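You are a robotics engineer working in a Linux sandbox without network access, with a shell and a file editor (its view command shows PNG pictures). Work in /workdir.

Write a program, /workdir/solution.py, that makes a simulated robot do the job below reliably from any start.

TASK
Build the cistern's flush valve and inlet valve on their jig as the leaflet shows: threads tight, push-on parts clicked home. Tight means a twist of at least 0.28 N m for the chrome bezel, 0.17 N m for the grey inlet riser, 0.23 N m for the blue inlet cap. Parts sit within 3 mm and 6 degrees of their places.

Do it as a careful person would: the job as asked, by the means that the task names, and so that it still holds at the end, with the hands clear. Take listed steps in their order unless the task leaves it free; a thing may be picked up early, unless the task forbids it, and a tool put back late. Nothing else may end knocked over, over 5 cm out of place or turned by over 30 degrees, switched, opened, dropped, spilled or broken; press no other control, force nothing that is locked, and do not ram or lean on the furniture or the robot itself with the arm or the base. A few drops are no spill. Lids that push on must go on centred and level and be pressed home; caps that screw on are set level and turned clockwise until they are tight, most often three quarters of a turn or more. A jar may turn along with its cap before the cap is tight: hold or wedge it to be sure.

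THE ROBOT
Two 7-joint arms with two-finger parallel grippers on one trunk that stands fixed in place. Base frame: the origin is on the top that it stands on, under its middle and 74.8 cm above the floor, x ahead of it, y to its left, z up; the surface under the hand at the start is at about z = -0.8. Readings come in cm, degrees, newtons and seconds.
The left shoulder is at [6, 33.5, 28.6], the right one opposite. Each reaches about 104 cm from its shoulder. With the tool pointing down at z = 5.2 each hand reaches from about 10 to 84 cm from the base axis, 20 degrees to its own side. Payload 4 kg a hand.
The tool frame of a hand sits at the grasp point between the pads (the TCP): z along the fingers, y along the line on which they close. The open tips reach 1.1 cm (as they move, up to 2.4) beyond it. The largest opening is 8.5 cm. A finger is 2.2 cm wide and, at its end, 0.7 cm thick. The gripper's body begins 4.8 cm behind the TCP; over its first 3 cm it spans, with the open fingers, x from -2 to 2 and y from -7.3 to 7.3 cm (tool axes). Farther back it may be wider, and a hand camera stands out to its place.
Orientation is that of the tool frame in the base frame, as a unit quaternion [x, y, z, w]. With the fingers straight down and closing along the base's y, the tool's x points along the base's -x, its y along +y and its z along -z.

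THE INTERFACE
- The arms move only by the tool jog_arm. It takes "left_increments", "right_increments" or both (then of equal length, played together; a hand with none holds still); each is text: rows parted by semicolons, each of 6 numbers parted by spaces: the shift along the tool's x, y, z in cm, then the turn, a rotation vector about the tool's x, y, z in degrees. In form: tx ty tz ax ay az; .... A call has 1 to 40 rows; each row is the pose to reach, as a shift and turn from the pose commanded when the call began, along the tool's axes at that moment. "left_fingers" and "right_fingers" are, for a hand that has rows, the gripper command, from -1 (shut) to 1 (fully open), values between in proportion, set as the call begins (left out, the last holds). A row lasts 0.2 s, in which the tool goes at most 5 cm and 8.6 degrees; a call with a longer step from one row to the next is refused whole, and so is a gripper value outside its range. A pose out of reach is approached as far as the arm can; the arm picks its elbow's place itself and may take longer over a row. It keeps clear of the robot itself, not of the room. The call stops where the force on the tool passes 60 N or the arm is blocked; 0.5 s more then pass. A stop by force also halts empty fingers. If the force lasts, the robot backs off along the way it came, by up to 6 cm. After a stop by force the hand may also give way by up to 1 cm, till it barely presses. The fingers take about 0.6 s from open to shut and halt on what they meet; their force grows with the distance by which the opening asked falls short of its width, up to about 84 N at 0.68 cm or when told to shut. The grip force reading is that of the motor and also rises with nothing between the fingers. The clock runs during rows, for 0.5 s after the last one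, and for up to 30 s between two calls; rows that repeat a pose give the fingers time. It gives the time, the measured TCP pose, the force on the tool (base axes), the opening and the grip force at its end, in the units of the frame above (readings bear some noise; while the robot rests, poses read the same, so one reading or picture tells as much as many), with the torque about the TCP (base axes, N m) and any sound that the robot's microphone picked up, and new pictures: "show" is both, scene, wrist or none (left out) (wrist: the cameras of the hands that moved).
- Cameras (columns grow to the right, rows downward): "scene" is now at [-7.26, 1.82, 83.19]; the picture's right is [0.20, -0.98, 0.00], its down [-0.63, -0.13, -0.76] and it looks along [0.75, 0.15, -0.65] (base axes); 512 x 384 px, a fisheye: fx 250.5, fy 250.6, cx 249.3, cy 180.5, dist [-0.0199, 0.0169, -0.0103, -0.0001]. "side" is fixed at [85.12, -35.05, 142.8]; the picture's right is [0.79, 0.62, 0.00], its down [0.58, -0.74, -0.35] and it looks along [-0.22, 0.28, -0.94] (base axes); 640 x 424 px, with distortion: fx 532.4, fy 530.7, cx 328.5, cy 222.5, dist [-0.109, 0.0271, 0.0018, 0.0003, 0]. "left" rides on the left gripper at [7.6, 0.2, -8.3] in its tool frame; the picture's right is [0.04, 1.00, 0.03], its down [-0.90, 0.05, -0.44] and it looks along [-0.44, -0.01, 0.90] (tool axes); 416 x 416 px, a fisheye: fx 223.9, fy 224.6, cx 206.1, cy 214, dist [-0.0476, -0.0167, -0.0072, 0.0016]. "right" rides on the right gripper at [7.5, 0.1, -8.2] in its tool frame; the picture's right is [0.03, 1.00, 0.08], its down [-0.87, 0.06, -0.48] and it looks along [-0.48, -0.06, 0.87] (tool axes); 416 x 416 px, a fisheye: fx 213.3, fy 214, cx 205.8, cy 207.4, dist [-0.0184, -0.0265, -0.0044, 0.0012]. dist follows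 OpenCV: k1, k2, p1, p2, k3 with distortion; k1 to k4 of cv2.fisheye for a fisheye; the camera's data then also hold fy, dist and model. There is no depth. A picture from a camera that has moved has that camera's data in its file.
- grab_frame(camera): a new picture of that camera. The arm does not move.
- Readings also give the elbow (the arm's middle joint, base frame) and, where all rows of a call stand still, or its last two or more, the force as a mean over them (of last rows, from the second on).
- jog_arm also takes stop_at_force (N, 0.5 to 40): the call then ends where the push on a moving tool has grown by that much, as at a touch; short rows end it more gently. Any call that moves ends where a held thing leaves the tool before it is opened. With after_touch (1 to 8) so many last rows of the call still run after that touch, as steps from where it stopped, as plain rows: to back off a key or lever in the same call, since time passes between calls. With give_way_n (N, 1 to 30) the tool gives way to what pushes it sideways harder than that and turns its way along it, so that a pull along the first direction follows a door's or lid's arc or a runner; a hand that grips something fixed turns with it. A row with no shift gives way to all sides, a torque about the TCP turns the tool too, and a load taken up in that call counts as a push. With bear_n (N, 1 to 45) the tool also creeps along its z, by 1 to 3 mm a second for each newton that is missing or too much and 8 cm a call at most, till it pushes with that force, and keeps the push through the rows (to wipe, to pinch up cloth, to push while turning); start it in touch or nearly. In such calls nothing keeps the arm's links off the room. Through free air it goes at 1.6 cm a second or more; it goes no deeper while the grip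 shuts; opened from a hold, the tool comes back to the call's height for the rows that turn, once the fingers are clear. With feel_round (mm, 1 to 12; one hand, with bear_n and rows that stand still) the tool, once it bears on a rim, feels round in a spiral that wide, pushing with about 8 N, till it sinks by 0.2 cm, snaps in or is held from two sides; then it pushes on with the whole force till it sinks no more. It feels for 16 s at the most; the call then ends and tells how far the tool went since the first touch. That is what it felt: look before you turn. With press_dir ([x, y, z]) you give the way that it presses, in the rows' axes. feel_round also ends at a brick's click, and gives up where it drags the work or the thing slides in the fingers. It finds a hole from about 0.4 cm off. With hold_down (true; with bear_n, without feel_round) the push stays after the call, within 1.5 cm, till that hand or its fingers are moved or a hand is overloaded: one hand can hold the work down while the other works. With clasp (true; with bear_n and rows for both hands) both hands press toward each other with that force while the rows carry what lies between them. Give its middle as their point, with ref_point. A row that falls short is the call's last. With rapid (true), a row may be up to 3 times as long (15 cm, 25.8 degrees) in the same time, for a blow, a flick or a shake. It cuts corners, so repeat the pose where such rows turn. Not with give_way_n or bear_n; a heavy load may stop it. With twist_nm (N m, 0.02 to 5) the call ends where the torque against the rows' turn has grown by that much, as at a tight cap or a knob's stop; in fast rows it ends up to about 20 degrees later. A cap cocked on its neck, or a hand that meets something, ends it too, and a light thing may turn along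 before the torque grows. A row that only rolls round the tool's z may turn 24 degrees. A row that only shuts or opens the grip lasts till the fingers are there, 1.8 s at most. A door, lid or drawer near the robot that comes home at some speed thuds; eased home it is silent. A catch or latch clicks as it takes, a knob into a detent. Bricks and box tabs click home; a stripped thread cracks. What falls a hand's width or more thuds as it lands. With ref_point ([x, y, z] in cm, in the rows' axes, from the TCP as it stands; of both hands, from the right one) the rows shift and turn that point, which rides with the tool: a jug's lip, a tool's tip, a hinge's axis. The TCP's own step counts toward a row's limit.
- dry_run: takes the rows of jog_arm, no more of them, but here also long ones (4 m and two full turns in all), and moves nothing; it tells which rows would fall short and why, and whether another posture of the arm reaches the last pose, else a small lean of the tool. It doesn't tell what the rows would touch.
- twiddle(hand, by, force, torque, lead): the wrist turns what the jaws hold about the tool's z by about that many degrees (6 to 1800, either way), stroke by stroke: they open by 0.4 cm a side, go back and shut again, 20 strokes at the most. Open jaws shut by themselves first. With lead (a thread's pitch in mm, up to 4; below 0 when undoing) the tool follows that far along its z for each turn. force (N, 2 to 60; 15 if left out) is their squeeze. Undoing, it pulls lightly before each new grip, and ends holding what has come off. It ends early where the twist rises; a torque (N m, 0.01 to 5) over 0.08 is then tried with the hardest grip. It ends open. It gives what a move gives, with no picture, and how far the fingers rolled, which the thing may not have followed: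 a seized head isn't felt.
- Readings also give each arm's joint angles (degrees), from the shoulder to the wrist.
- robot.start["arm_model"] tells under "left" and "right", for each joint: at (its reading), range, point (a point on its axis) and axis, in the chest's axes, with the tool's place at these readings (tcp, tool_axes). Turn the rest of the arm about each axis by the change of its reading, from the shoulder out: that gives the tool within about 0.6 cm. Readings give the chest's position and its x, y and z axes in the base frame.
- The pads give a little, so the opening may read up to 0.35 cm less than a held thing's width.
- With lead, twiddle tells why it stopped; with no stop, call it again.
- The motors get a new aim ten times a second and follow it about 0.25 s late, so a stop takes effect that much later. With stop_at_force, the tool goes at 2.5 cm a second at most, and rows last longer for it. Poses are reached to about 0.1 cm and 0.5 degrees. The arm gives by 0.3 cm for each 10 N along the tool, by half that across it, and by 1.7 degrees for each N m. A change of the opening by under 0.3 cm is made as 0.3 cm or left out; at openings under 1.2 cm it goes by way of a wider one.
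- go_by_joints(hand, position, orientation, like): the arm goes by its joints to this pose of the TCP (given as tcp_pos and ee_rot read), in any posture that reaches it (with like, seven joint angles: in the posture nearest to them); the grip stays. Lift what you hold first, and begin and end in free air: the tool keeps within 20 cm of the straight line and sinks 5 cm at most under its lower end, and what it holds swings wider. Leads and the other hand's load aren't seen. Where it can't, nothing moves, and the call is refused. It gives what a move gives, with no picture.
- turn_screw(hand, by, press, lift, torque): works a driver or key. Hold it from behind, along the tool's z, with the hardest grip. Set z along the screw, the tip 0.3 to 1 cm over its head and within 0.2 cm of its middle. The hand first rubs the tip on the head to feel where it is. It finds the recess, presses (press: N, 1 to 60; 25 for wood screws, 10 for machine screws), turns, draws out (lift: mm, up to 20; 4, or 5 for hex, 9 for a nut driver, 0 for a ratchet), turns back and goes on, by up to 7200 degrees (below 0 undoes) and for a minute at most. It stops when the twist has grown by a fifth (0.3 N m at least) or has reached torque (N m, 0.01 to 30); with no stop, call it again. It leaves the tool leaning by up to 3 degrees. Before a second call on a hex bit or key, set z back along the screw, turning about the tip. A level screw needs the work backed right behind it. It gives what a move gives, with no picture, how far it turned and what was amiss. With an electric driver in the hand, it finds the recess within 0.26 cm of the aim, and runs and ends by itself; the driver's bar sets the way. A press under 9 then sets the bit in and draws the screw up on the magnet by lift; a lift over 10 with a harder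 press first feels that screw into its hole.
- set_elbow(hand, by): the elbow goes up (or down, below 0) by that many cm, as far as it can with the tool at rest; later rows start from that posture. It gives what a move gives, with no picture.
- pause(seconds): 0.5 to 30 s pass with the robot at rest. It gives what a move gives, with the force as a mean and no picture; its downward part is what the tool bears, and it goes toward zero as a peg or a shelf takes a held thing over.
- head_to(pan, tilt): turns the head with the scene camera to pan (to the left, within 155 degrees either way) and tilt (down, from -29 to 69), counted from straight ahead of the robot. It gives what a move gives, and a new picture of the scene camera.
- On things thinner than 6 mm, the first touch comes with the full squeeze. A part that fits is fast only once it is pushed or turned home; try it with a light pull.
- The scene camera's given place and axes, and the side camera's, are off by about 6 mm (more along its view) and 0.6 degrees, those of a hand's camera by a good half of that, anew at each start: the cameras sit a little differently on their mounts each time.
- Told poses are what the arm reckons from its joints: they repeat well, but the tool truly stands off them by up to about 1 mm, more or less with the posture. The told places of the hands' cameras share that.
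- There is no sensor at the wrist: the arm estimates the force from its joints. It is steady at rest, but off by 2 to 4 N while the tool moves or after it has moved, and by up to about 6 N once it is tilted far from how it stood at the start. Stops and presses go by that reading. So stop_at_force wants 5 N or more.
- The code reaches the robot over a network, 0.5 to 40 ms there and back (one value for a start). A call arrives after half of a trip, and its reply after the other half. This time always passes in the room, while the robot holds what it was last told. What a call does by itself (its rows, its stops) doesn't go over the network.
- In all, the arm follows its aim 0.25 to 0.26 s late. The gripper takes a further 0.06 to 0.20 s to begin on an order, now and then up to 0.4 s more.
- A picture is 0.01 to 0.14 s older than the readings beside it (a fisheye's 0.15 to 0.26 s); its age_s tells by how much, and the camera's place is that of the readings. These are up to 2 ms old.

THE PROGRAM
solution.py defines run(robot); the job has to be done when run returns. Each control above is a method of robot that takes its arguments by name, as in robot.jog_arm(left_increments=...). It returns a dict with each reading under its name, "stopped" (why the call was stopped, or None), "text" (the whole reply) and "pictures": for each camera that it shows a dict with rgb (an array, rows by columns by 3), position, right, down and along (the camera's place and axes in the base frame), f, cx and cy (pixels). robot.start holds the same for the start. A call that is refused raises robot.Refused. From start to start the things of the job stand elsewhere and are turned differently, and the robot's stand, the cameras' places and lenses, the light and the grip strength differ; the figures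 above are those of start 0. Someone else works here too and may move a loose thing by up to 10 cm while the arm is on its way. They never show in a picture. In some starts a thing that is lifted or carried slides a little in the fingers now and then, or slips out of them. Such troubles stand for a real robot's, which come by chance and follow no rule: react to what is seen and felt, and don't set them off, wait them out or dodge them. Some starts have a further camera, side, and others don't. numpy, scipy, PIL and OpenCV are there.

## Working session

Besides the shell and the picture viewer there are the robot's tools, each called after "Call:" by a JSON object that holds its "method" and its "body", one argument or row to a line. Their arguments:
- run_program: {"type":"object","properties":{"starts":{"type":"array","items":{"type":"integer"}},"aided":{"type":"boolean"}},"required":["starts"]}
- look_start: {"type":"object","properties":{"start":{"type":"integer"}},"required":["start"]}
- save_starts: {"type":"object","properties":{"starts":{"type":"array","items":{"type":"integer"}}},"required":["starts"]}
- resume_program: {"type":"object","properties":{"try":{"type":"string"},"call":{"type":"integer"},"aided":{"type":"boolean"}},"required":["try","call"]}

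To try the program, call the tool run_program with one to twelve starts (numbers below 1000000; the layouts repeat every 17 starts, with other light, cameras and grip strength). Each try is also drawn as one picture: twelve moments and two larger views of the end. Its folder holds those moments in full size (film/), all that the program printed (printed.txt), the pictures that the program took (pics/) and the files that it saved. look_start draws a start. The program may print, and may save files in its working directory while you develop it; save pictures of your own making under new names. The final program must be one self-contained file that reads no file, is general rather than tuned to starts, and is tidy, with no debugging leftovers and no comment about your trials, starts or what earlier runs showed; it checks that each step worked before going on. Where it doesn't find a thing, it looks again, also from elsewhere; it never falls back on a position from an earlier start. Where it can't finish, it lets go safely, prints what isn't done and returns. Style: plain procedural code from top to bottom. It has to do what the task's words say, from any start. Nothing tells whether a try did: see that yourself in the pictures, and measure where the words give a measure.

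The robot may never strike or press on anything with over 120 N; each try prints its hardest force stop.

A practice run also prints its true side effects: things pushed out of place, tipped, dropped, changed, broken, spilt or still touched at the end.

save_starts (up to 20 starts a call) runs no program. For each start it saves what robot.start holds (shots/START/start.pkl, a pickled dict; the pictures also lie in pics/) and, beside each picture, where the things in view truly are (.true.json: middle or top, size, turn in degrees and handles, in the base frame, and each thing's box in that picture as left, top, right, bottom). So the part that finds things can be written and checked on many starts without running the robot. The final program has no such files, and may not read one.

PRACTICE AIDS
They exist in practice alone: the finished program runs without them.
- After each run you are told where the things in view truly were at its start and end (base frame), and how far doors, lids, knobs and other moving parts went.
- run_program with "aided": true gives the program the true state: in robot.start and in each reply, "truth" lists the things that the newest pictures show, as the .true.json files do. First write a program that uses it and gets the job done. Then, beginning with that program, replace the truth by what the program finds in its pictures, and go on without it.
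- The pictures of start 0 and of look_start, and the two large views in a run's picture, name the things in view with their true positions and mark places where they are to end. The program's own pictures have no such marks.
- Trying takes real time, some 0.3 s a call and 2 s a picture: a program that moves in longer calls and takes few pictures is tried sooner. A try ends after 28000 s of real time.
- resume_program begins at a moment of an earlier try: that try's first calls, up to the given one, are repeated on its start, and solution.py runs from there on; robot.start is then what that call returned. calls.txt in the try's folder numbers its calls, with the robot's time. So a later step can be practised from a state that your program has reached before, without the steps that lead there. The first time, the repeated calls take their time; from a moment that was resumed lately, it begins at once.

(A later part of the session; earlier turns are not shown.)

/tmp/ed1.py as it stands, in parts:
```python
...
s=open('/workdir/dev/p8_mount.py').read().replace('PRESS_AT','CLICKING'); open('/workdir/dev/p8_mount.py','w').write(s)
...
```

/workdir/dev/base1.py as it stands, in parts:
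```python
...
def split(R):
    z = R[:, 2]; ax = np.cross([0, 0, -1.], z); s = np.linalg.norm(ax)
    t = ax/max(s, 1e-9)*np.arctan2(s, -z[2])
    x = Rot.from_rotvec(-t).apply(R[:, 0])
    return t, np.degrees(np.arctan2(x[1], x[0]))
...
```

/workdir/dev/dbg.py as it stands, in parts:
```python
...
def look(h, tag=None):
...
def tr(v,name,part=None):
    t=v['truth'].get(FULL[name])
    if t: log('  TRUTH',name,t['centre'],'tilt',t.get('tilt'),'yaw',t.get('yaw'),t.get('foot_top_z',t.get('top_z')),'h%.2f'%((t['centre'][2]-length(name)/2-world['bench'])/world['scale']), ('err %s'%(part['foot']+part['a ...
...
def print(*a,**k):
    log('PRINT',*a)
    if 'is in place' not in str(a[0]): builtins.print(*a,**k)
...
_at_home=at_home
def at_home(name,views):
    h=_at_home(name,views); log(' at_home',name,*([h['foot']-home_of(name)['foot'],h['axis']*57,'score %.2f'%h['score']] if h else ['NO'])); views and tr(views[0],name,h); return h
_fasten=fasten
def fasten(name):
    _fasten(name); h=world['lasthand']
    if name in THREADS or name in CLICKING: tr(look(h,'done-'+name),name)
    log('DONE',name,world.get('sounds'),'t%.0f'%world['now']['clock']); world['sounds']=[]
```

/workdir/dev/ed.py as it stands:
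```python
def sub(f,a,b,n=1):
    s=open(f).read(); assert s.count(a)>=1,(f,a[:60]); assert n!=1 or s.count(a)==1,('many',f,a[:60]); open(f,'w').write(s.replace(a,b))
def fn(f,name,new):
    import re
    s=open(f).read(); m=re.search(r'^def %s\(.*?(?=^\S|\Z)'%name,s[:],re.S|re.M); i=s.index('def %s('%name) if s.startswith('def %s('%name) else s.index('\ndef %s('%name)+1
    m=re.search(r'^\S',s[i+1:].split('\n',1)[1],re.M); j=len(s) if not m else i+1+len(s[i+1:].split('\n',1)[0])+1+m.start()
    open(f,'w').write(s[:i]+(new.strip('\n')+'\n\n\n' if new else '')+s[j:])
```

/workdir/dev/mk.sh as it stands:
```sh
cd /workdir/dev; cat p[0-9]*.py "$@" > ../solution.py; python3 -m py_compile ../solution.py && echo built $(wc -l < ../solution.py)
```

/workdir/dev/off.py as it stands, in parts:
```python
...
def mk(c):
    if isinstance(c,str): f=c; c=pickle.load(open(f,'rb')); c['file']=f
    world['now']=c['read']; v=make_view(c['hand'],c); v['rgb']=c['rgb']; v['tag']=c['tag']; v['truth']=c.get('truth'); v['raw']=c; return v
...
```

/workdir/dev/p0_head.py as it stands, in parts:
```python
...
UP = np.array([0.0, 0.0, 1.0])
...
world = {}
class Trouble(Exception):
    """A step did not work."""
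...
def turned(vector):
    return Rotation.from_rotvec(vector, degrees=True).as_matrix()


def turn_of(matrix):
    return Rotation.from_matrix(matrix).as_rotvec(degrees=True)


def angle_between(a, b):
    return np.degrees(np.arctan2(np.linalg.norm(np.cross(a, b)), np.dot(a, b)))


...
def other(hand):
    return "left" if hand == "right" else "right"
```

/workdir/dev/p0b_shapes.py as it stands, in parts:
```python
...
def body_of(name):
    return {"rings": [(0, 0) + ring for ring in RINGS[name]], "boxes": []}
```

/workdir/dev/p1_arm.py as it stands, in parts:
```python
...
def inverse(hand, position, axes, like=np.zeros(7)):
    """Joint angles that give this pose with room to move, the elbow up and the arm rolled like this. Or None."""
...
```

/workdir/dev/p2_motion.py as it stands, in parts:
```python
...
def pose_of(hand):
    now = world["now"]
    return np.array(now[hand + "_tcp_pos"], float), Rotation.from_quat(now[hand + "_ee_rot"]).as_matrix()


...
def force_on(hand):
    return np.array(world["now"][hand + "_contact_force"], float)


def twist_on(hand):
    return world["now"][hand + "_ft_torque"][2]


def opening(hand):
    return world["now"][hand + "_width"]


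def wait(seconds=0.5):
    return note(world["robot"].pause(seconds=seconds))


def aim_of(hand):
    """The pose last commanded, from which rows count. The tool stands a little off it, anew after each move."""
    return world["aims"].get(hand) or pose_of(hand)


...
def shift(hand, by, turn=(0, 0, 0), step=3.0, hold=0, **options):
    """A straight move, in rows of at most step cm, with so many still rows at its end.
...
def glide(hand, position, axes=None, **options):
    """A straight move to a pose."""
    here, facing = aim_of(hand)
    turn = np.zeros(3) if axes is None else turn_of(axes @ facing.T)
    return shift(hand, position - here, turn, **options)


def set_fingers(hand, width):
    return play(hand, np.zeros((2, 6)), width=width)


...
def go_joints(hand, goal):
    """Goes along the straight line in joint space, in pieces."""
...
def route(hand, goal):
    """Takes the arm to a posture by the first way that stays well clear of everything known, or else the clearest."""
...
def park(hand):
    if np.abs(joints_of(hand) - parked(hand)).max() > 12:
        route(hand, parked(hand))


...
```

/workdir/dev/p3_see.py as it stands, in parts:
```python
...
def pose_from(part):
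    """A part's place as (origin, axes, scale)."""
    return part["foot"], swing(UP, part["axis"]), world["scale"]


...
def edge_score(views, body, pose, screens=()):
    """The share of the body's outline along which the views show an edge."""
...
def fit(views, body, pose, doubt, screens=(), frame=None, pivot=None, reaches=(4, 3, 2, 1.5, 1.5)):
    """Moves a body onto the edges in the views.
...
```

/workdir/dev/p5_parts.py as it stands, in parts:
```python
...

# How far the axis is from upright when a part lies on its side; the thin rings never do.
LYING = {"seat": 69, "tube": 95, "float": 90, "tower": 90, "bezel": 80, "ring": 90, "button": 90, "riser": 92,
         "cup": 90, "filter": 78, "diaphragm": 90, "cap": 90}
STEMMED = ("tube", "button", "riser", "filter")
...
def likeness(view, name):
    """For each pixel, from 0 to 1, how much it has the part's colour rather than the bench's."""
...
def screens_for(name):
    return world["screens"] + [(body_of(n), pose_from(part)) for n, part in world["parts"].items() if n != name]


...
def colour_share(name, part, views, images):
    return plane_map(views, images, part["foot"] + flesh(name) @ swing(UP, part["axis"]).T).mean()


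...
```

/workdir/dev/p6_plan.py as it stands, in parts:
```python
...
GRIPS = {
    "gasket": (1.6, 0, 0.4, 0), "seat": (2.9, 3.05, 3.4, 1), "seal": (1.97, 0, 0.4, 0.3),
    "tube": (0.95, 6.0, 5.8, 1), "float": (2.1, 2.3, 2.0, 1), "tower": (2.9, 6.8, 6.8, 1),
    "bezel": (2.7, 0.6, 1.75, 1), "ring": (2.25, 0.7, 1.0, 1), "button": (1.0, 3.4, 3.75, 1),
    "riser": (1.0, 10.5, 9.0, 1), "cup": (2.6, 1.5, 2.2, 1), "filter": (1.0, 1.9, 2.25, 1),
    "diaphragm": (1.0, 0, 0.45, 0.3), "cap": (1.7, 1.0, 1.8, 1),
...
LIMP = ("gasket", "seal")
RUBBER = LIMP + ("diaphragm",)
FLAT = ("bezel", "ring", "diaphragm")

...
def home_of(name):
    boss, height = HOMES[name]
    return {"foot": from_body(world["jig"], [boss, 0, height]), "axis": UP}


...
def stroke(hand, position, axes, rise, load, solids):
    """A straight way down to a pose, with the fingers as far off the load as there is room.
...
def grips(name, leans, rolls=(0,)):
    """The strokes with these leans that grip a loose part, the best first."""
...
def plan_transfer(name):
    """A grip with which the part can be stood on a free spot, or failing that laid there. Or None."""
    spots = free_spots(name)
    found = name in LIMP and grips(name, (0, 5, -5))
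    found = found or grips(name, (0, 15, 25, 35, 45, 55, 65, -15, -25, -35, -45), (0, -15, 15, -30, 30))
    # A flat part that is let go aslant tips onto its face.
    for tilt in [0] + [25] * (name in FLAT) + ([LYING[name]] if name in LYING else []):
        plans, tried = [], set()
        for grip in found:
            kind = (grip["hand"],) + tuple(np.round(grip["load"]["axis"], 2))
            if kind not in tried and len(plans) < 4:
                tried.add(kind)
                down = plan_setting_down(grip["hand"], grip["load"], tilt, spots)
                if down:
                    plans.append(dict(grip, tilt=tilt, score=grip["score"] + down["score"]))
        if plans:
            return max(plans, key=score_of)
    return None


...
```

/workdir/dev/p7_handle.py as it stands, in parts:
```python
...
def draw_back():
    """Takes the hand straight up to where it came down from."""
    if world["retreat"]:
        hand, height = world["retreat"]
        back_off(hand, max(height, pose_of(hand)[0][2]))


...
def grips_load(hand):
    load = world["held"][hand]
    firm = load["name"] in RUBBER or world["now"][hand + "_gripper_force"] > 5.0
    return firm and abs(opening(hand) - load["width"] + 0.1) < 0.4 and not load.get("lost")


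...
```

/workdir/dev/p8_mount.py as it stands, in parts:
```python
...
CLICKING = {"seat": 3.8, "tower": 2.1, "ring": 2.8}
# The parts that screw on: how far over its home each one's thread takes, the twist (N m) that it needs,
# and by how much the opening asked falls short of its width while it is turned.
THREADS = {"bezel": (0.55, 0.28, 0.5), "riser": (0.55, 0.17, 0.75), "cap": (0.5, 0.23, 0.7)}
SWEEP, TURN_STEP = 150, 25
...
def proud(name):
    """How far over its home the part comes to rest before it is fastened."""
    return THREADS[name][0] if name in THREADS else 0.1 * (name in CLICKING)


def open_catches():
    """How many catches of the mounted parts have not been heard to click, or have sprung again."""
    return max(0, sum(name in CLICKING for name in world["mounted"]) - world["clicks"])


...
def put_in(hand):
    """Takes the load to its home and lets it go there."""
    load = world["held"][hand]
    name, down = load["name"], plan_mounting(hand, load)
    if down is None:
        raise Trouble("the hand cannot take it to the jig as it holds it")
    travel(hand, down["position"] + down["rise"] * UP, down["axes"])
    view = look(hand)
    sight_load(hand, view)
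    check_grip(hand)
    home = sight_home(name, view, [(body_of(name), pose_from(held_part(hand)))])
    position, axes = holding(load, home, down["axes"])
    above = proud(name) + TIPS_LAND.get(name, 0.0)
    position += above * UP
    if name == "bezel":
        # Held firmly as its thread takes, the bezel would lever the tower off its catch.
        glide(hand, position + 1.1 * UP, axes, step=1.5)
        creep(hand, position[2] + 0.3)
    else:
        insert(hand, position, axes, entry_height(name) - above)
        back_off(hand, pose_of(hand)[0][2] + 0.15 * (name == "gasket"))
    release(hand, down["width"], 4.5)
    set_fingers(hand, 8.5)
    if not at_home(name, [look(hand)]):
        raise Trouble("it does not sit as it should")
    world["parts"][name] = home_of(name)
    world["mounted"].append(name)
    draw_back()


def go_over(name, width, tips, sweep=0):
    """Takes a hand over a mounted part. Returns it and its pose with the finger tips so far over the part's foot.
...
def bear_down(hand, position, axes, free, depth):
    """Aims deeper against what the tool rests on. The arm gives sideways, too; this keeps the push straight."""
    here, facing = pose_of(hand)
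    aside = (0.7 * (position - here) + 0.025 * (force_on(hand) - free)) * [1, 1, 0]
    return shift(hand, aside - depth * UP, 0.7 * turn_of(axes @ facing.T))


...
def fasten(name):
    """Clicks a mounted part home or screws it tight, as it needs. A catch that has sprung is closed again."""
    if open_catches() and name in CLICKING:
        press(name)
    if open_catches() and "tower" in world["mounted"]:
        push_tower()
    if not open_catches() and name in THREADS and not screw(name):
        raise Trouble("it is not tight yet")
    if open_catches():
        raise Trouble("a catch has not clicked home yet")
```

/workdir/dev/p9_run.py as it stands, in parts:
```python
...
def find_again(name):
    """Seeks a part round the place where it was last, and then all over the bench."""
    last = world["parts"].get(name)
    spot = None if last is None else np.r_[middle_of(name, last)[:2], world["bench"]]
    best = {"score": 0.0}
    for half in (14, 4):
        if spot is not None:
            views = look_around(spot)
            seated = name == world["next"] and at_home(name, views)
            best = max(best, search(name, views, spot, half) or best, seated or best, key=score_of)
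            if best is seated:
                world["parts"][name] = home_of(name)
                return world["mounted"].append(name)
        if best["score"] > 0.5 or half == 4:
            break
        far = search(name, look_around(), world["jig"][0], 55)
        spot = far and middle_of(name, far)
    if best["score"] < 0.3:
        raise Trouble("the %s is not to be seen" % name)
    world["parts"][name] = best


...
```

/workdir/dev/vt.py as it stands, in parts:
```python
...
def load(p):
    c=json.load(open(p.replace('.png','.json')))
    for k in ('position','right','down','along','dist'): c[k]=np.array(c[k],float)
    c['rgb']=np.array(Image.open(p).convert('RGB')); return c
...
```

```bash
cd /workdir/dev; python3 - <<'EOF'
import numpy as np
level=lambda a:np.array([np.cos(np.radians(a)),np.sin(np.radians(a)),0])
offsets = [0.125 * (a * level(0) + b * level(60)) for a in range(-5, 6) for b in range(-5, 6)]
print([tuple(v[:2].round(2).tolist()) for v in sorted(offsets, key=lambda v: np.hypot(v[0] - 0.05, 1.4 * v[1]))[:13]])
EOF
python3 st.py 032_start181 | grep "^ t" | head -8 | cut -c1-60; python3 st.py 032_start179 | grep "^ t" | tail -n +10 | awk '{printf "%s/%s/%s ", $3,substr($4,3),substr($7,3)}'; echo; for s in 176 182 173; do python3 st.py 032_start$s | grep "^ t" | awk '{printf "%s/%s ", $3,substr($7,3)}'; echo; done; grep -h -A1 "at_home diaphragm" ../runs/032_*/log.txt | grep TRUTH | cut -c18-80
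```

```text
[(0.0, 0.0), (0.12, 0.0), (0.06, 0.11), (0.06, -0.11), (-0.12, 0.0), (-0.06, 0.11), (-0.06, -0.11), (0.25, 0.0), (0.19, 0.11), (0.19, -0.11), (-0.19, 0.11), (-0.19, -0.11), (-0.25, 0.0)]
 t642 r g26 dz-0.07 push11 side4 tw0.02  3:pop 4:snap
 t660 r g31 dz-0.09 push10 side2 tw0.03 
 t686 r g26 dz-0.07 push12 side5 tw0.05 
 t711 r g25 dz-0.07 push11 side2 tw0.05 
 t737 r g31 dz-0.07 push10 side3 tw0.02 
 t762 r g26 dz-0.06 push8 side3 tw0.03 
 t788 r g26 dz-0.06 push9 side3 tw0.32 
 t813 r g53 dz-0.38 push10 side1 tw2.06 
g27/-0.09/0.01 g37/-0.09/-0.02 g37/-0.10/0.00 g37/-0.06/0.00 g36/-0.09/0.03 g37/-0.08/0.01 g37/-0.13/-0.02 g36/-0.20/0.25 g34/-0.41/0.27 g36/-0.26/0.26 g37/-0.29/0.27 g37/-0.27/0.31 g37/-0.42/0.31 g36/-0.24/0.27 g36/-0.31/0.27 g28/-0.45/0.31 g34/-0.48/0.15 g35/-0.49/0.32 g37/-0.46/0.25 g36/-0.45/0.23 g37/-0.46/0.22 g37/-0.49/0.23 g36/-0.44/0.34 g36/-0.50/0.20 g37/-0.41/0.40 g22/-0.06/0.02 g22/-0.06/0.01 g21/-0.07/0.02 g21/-0.09/0.03 g21/-0.10/0.01 g22/-0.07/0.02 g21/-0.53/0.19 g37/-0.36/0.36 g37/-0.56/0.32 g37/-0.51/0.27 g37/-0.42/0.39 g37/-0.54/0.45 g37/-0.54/0.50 g37/-0.51/0.53 
g38/0.00 g37/0.01 g29/0.05 g38/-0.02 g29/0.00 g32/0.02 g39/0.01 g28/0.04 g33/0.84 g76/0.01 g77/0.02 g77/0.02 g76/0.02 g77/0.01 g77/0.01 g76/0.71 g57/-0.01 g57/0.04 g56/0.02 g56/0.03 g58/0.04 g58/0.01 g57/0.02 g57/0.48 g95/0.76 
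g36/-0.02 g37/0.01 g38/0.02 g33/0.02 g37/0.00 g47/-0.01 g33/0.19 g58/0.05 g57/1.37 g74/-0.03 g76/0.02 g75/0.01 g75/-0.01 g70/0.00 g76/-0.06 g75/0.95 g57/-0.02 g56/0.02 g57/0.03 g56/0.03 g56/0.01 g56/0.01 g56/0.49 g95/0.70 
g29/0.04 g27/0.02 g28/0.05 g28/0.04 g28/0.04 g28/0.03 g28/0.03 g28/0.04 g28/-0.03 g28/1.22 g57/0.00 g57/0.01 g58/0.01 g57/0.02 g57/0.02 g57/-0.01 g58/1.01 g43/0.00 g44/0.02 g43/0.02 g43/0.01 g43/0.01 g43/0.03 g43/0.03 g44/0.23 g72/0.50 g73/0.84 
 [33.7, -12.2, 16.2] tilt 0 yaw 115.0 [15.8, 16.7] h16.35 err [
 [38.1, -15.1, 16.3] tilt 0 yaw -8.0 [15.8, 16.7] h16.29 err [-
 [62.8, 1.0, 15.3] tilt 0 yaw 157.0 [14.9, 15.7] h16.13 err [-0
 [33.8, -9.7, 15.5] tilt 3 yaw -3.0 [15.0, 16.0] h16.41 err [-0
 [41.8, -3.4, 15.1] tilt 0 yaw -137.0 [14.7, 15.6] h16.17 err [
 [32.2, -14.9, 16.5] tilt 1 yaw -132.0 [16.0, 16.9] h16.29 err 
 [43.1, 3.7, 15.0] tilt 0 yaw -147.0 [14.6, 15.4] h16.24 err [-
 [37.8, -10.8, 15.4] tilt 2 yaw 169.0 [15.0, 15.9] h16.38 err [
 [40.6, -13.9, 15.2] tilt 0 yaw -29.0 [14.8, 15.7] h16.11 err [
```

```bash
cd /workdir/dev; export OMP_NUM_THREADS=1 OPENBLAS_NUM_THREADS=1; python3 - <<'EOF'
from ed import *
sub('p8_mount.py','''# and by how much the opening asked falls short of its width while it is turned.
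THREADS = {"bezel": (0.55, 0.28, 0.5), "riser": (0.55, 0.17, 0.75), "cap": (0.5, 0.23, 0.7)}''','''# and the grip force with which it is turned.
THREADS = {"bezel": (0.55, 0.28, 24.0), "riser": (0.55, 0.17, 48.0), "cap": (0.5, 0.23, 50.0)}''')
fn('p8_mount.py','screw','''def turn_once(hand, free, width):
    """Turns what the fingers grip by one sweep, or until it resists, and opens them. Returns the twist at the end.

    A push is kept up until the fingers open, for a pull would draw the tower off its catch.
    """
    gripped, clockwise = pose_of(hand), world["arms"][hand]["sense"] * np.eye(7)[6]
    for depth in (0.3, 0.25):
        bear_down(hand, *gripped, free, depth)
    joints = posture_for(hand, *aim_of(hand))
    for angle in range(TURN_STEP, SWEEP + 1, TURN_STEP):
        go_joints(hand, joints + angle * clockwise)
        if turn_of(pose_of(hand)[1] @ aim_of(hand)[1].T)[2] > 1.1 or open_catches():
            break
    shift(hand, 0.4 * (pose_of(hand)[0] - aim_of(hand)[0]))
    twist = twist_on(hand)
    set_fingers(hand, width)
    return twist - twist_on(hand)


def screw(name):
    """Turns the part clockwise, stroke by stroke. Returns whether it has borne well over the twist that it needs.

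    The grip is so light that the pads slip before the thread can suffer. It grows while they slip too early.
    """
    (radius, tips), (_, needed, grip) = np.array(GRIPS[name][:2]) * world["scale"], THREADS[name]
    hand, position, axes = go_over(name, 2 * radius, tips + proud(name) / 2, SWEEP)
    glide(hand, position, axes, width=2 * radius + 1.0, step=1.5)
    squeeze, twists, tight = 0.55, [0.0] * 4, False
    while len(twists) < 20 and not tight and not open_catches():
        go_joints(hand, posture_for(hand, position, axes))
        free = force_on(hand)
        set_fingers(hand, 2 * radius - squeeze)
        if abs(opening(hand) - 2 * radius) > 0.45 or grip_force(hand) < 5.0:
            set_fingers(hand, 2 * radius + 1.0)
            raise Trouble("the fingers do not hold it")
        position += 0.02 * (force_on(hand) - free) * [1, 1, 0]
        gripped_with = grip_force(hand)
        twists.append(turn_once(hand, free, 2 * radius + 1.0))
        tight = twists[-1] > 2 * needed + 0.05 or sorted(twists)[-4] > 1.15 * needed + 0.02
        if min(twists[-2:]) > 0.12 or len(twists) > 14:
            grip *= 1.35
        squeeze = min(1.3, squeeze + (grip - gripped_with) / 130)
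    draw_back()
    return tight
''')
sub('p2_motion.py','''def wait(''','''def grip_force(hand):
    return world["now"][hand + "_gripper_force"]


def wait(''')
sub('p7_handle.py','world["now"][hand + "_gripper_force"] > 5.0','grip_force(hand) > 5.0')
fn('p2_motion.py','travel','''def posture_for(hand, position, axes):
    joints = inverse(hand, position, axes)
    if joints is None:
        raise Trouble("the %s hand does not reach %s" % (hand, np.round(position, 1)))
    return joints


def travel(hand, position, axes):
    """Takes the hand to a pose in free air, which is kept as the one to draw back to."""
    world["retreat"], world["posture"] = None, posture_for(hand, position, axes)
    park(other(hand))
    route(hand, world["posture"])
    world["retreat"] = (hand, position[2])
''')
sub('p8_mount.py','''    offsets = [0.125 * (a * level(0) + b * level(60)) for''','''    offsets = [0.125 * ((a - 0.4) * level(0) + b * level(60)) for''')
sub('p8_mount.py','np.hypot(v[0] - 0.05, 1.4 * v[1])','np.hypot(v[0] + 0.07, 1.4 * v[1])')
EOF
cat p1_arm.py; grep -h "at_home" ../runs/032_*/log.txt | grep -v NO | awk '{print $2,$NF}' | sort | awk '{a[$1]=a[$1]" "$2} END{for(k in a) print k,a[k]}'
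```

```text
# ---------------------------------------------------------------- the arms' kinematics

def measure_arm(hand):
    """Link lengths, side offsets and joint senses, from the arm model turned back to zero."""
    start = world["robot"].start
    model = start["arm_model"][hand]
    turn, shift, points, axes = np.eye(3), np.array(start["chest position"], float), [], []
    for at, point, axis in zip(model["at"], np.array(model["point"]), np.array(model["axis"])):
        points.append(turn @ point + shift)
        axes.append(turn @ axis)
        turn = turn @ turned(-at * unit(axis))
        shift = points[-1] - turn @ point
    tcp = turn @ model["tcp"] + shift
    return {"shoulder": np.array([points[0][0], points[0][1], points[1][2]]),
            "upper": np.array([0.0, points[2][1] - points[0][1], points[3][2] - points[1][2]]),
            "fore": np.array([0.0, points[4][1] - points[2][1], points[5][2] - points[3][2]]),
            "hand": tcp[2] - points[5][2],
            "sense": np.sign(np.sum(axes, axis=1)),
            "tool": np.round(turn @ np.array(model["tool_axes"]).T),
            "range": np.array(model["range"])}


def forward(hand, joints):
    """Elbow, wrist, TCP and tool axes for rows of joint angles."""
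    arm = world["arms"][hand]
    q = (np.atleast_2d(joints) * arm["sense"]).T
    turn = about("z", q[0]) @ about("y", q[1])
    elbow = arm["shoulder"] + turn @ arm["upper"]
    turn = turn @ about("z", q[2]) @ about("y", q[3])
    wrist = elbow + turn @ arm["fore"]
    turn = turn @ about("z", q[4]) @ about("y", q[5]) @ about("z", q[6]) @ arm["tool"]
    return elbow, wrist, wrist + arm["hand"] * turn[:, :, 2], turn


def inverse(hand, position, axes, like=np.zeros(7)):
    """Joint angles that give this pose with room to move, the elbow up and the arm rolled like this. Or None."""
    arm = world["arms"][hand]
    upper, fore = arm["upper"], arm["fore"]
    swivel, usual_roll = (like * arm["sense"])[[2, 4]]
    d = position - arm["hand"] * axes[:, 2] - arm["shoulder"]
    a = 2 * upper[2] * fore[2]
    b = 2 * upper[1] * fore[2] * np.sin(np.radians(swivel))
    c = d @ d - upper @ upper - fore @ fore - 2 * upper[1] * fore[1] * np.cos(np.radians(swivel))
    if abs(c) >= np.hypot(a, b):
        return None
    bend = np.degrees(np.arctan2(b, a) + np.arccos(c / np.hypot(a, b)))
    elbow = about("z", swivel) @ about("y", bend)
    v = upper + elbow @ fore
    out = np.hypot(d[0], d[1])
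    if out < abs(v[1]) + 6.0:
        return None
    pan = bearing(d) - np.degrees(np.arcsin(v[1] / out))
    lift = np.degrees(np.arctan2(np.sqrt(out ** 2 - v[1] ** 2), d[2]) - np.arctan2(v[0], v[2]))
    m = (about("z", pan) @ about("y", lift) @ elbow).T @ axes @ arm["tool"].T
    roll = bearing(m[:, 2])
    pitch = np.degrees(np.arccos(np.clip(m[2, 2], -1, 1)))
    spin = bearing([-m[2, 0], m[2, 1]])
    if abs(roll - usual_roll) > 110:
        roll, pitch, spin = wrap(roll + 180), -pitch, wrap(spin + 180)
    q = np.array([wrap(pan), lift, swivel, bend, roll, pitch, spin]) * arm["sense"]
    spare = np.array([[50, 50], [10, 10], [10, 10], [16, 4], [10, 10], [6, 6], [12, 12]])
    if np.any(q < arm["range"][:, 0] + spare[:, 0]) or np.any(q > arm["range"][:, 1] - spare[:, 1]):
        return None
    return q


cap  0.68 0.71 0.73 0.75 0.75 0.77 0.77 0.78 0.79
bezel  0.54 0.56 0.57 0.59 0.59 0.61 0.62 0.65 0.66 0.67
seat  0.65 0.67 0.68 0.70 0.71 0.72 0.72 0.72 0.76 0.79 0.80
gasket  0.57 0.63 0.64 0.68 0.70 0.70 0.70 0.71 0.71 0.73 0.73
ring  0.66 0.68 0.68 0.70 0.71 0.74 0.76 0.79 0.80 0.82
tube  0.69 0.69 0.71 0.71 0.74 0.74 0.76 0.76 0.76 0.77 0.78
tower  0.50 0.53 0.54 0.55 0.59 0.64 0.65 0.67 0.69 0.70
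riser  0.51 0.55 0.56 0.57 0.57 0.57 0.58 0.63 0.66
cup  0.59 0.60 0.63 0.65 0.65 0.69 0.70 0.70 0.70
seal  0.65 0.69 0.71 0.76 0.76 0.77 0.77 0.78 0.80 0.81 0.82
filter  0.53 0.57 0.58 0.59 0.60 0.60 0.60 0.63 0.64
diaphragm  0.58 0.60 0.61 0.61 0.62 0.63 0.63 0.63 0.68
button  0.49 0.52 0.56 0.57 0.59 0.60 0.61 0.64 0.65
float  0.58 0.60 0.62 0.62 0.62 0.64 0.64 0.65 0.67 0.69 0.71
```

```bash
cd /workdir/dev; export OMP_NUM_THREADS=1 OPENBLAS_NUM_THREADS=1; python3 - <<'EOF'
from ed import *
fn('p8_mount.py','at_home','''def at_home(name, views, above):
    """The part's place if the views show it so far above its home, by outline and colour. Or None."""
    screens, body, home = screens_for(name), body_of(name), home_of(name)
    home["foot"] += above * UP
    pose = fit(views, body, pose_from(home), (0.15, 0.15, 0.1, 1.5, 1.5, 0, 0), screens)
    part = {"foot": pose[0], "axis": pose[1][:, 2]}
    share = colour_share(name, part, views, [likeness(view, name) for view in views])
    part["score"] = edge_score(views, body, pose, screens) * min(1.0, 2.5 * share)
    centred = np.linalg.norm(pose[0] - home["foot"]) < 0.45 and angle_between(part["axis"], UP) < 6
    return part if centred and part["score"] > 0.27 else None
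''')
sub('p8_mount.py','if not at_home(name, [look(hand)]):','if not at_home(name, [look(hand)], proud(name)):')
sub('p8_mount.py','''        raise Trouble("a catch has not clicked home yet")
''','''        raise Trouble("a catch has not clicked home yet")
    if name in THREADS and not at_home(name, [look(world["retreat"][0])], 0.0):
        world["mounted"].remove(name)
        raise Trouble("it has not gone down its thread as it should")
''')
sub('p9_run.py','at_home(name, views)','at_home(name, views, proud(name) / 2)')
sub('p5_parts.py','''# How far the axis is from upright when a part lies on its side; the thin rings never do.
LYING = {"seat": 69, "tube": 95, "float": 90, "tower": 90, "bezel": 80, "ring": 90, "button": 90, "riser": 92,
         "cup": 90,''','''# How far the axis is from upright when a part lies on its side; the limp gasket never does.
LYING = {"seat": 69, "seal": 90, "tube": 95, "float": 90, "tower": 90, "bezel": 80, "ring": 90, "button": 90,
         "riser": 92, "cup": 90,''')
sub('p6_plan.py','FLAT = ("bezel",','FLAT = ("seal", "bezel",')
sub('p6_plan.py','found = name in LIMP and grips(name, (0, 5, -5))','found = name in LIMP and world["parts"][name]["axis"][2] > 0.9 and grips(name, (0, 5, -5))')
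sub('dbg.py','''def at_home(name,views):
    h=_at_home(name,views);''','''def at_home(name,views,above):
    h=_at_home(name,views,above);''')
sub('dbg.py',"    if name in THREADS or name in CLICKING: tr(look(h,'done-'+name),name)\n","")
EOF
cat > /tmp/a.py <<'EOF'
exec(open('/workdir/dev/off.py').read())
for name in THREADS:
    o=[]
    for f in sorted(glob.glob('/workdir/runs/03[02]_*/v*done-%s.pkl'%name)):
        c=pickle.load(open(f,'rb')); world.update(c['world']); v=mk(c); r=[at_home(name,[v],a) for a in (0,proud(name))]
        o.append('/'.join('%.2f'%h['score'] if h else 'NO' for h in r)+' z%.2f'%(r[0]['foot'][2]-home_of(name)['foot'][2] if r[0] else 9))
    print(name,*o,sep='; ')
EOF
python3 /tmp/a.py
```

```text
bezel; 0.65/0.53 z-0.13; 0.64/0.53 z-0.05; 0.52/0.42 z-0.06; 0.62/0.50 z-0.08; 0.67/0.56 z-0.05; 0.69/0.49 z-0.04; 0.59/0.42 z-0.04; 0.68/0.51 z-0.04; 0.65/0.49 z-0.11; 0.60/0.51 z-0.05; 0.62/0.55 z-0.05; 0.62/0.52 z-0.12; 0.65/0.45 z-0.10; 0.61/0.51 z-0.10; 0.65/0.43 z-0.11
riser; 0.45/0.39 z-0.00; 0.67/0.71 z0.02; 0.59/0.60 z0.03; 0.46/0.38 z0.01; 0.53/0.56 z0.01; 0.58/0.60 z0.01; 0.62/0.54 z0.02; 0.61/0.63 z0.03; 0.51/0.41 z0.01; 0.54/0.46 z0.03; 0.48/0.43 z0.01; 0.46/0.38 z-0.00; 0.66/0.67 z0.03
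cap; 0.79/0.78 z0.06; 0.67/0.67 z0.02; 0.73/0.72 z0.08; 0.71/0.73 z0.07; 0.76/0.76 z0.09; 0.78/0.79 z0.08; 0.76/0.70 z0.02; 0.74/0.71 z0.06; 0.72/0.71 z0.04; 0.73/0.75 z0.06; 0.77/0.77 z0.09; 0.76/0.72 z-0.01
```

```bash
cd /workdir/dev; python3 - <<'EOF'
from ed import *
sub('p8_mount.py','it has not gone down its thread as it should','it does not sit as it should after the turning')
EOF
sh mk.sh dbg.py; python3 -c "import ast;ast.parse(open('/workdir/solution.py').read())"; cat > names.py <<'EOF'
# undefined or unused global names in the clean program
import ast,builtins,glob,symtable
src=''.join(open(f).read() for f in sorted(glob.glob('p[0-9]*.py'))); top=symtable.symtable(src,'s','exec')
defined={s.get_name() for s in top.get_symbols() if s.is_assigned() or s.is_imported()}; used={s.get_name() for s in top.get_symbols() if s.is_referenced()}
def walk(t):
    for c in t.get_children():
        for s in c.get_symbols():
            if s.is_global() and s.is_referenced(): used.add(s.get_name())
            if s.is_local() and not s.is_referenced() and s.get_name() not in('_','.0') and not any(s.get_name() in [x.get_name() for x in g.get_symbols()] for g in c.get_children()): print('unused local',c.get_name(),s.get_name())
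        walk(c)
walk(top); print('undefined',used-defined-set(dir(builtins))); print('unused',defined-used)
print('long lines',[i+1 for i,l in enumerate(src.split('\n')) if len(l)>120])
EOF
python3 names.py
```

```text
built 2068
unused local limb_balls elbow
unused local part_solids foot
unused local part_solids axis
unused local part_solids margin
unused local ways_between start
unused local ways_between goal
unused local ways_between side
unused local sidestep tcp
unused local sidestep axes
unused local route aside
unused local mask_gripper half
unused local mask_gripper tip
unused local outline half_x
unused local outline half_y
unused local nearest_edges along
unused local measure_wood grid
unused local border inset
unused local map_room stand
unused local screens_for name
unused local best_views screens
unused local lying_places tilt
unused local right_way_round top
unused local right_way_round inner
unused local entry_height boss
unused local plan_mounting foot
unused local plan_mounting solids
unused local free_spots balls
unused local free_spots solids
unused local plan_setting_down solids
unused local plan_setting_down spot
unused local parts_on solids
unused local parts_on drops
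unused local stack_on boss
unused local sight_home top
unused local go_over load
unused local go_over solids
unused local go_over strokes
unused local go_over i
undefined set()
unused {'run'}
long lines [387, 620, 1043, 1135, 1359, 1463, 1513, 1678, 1743, 1761]
```

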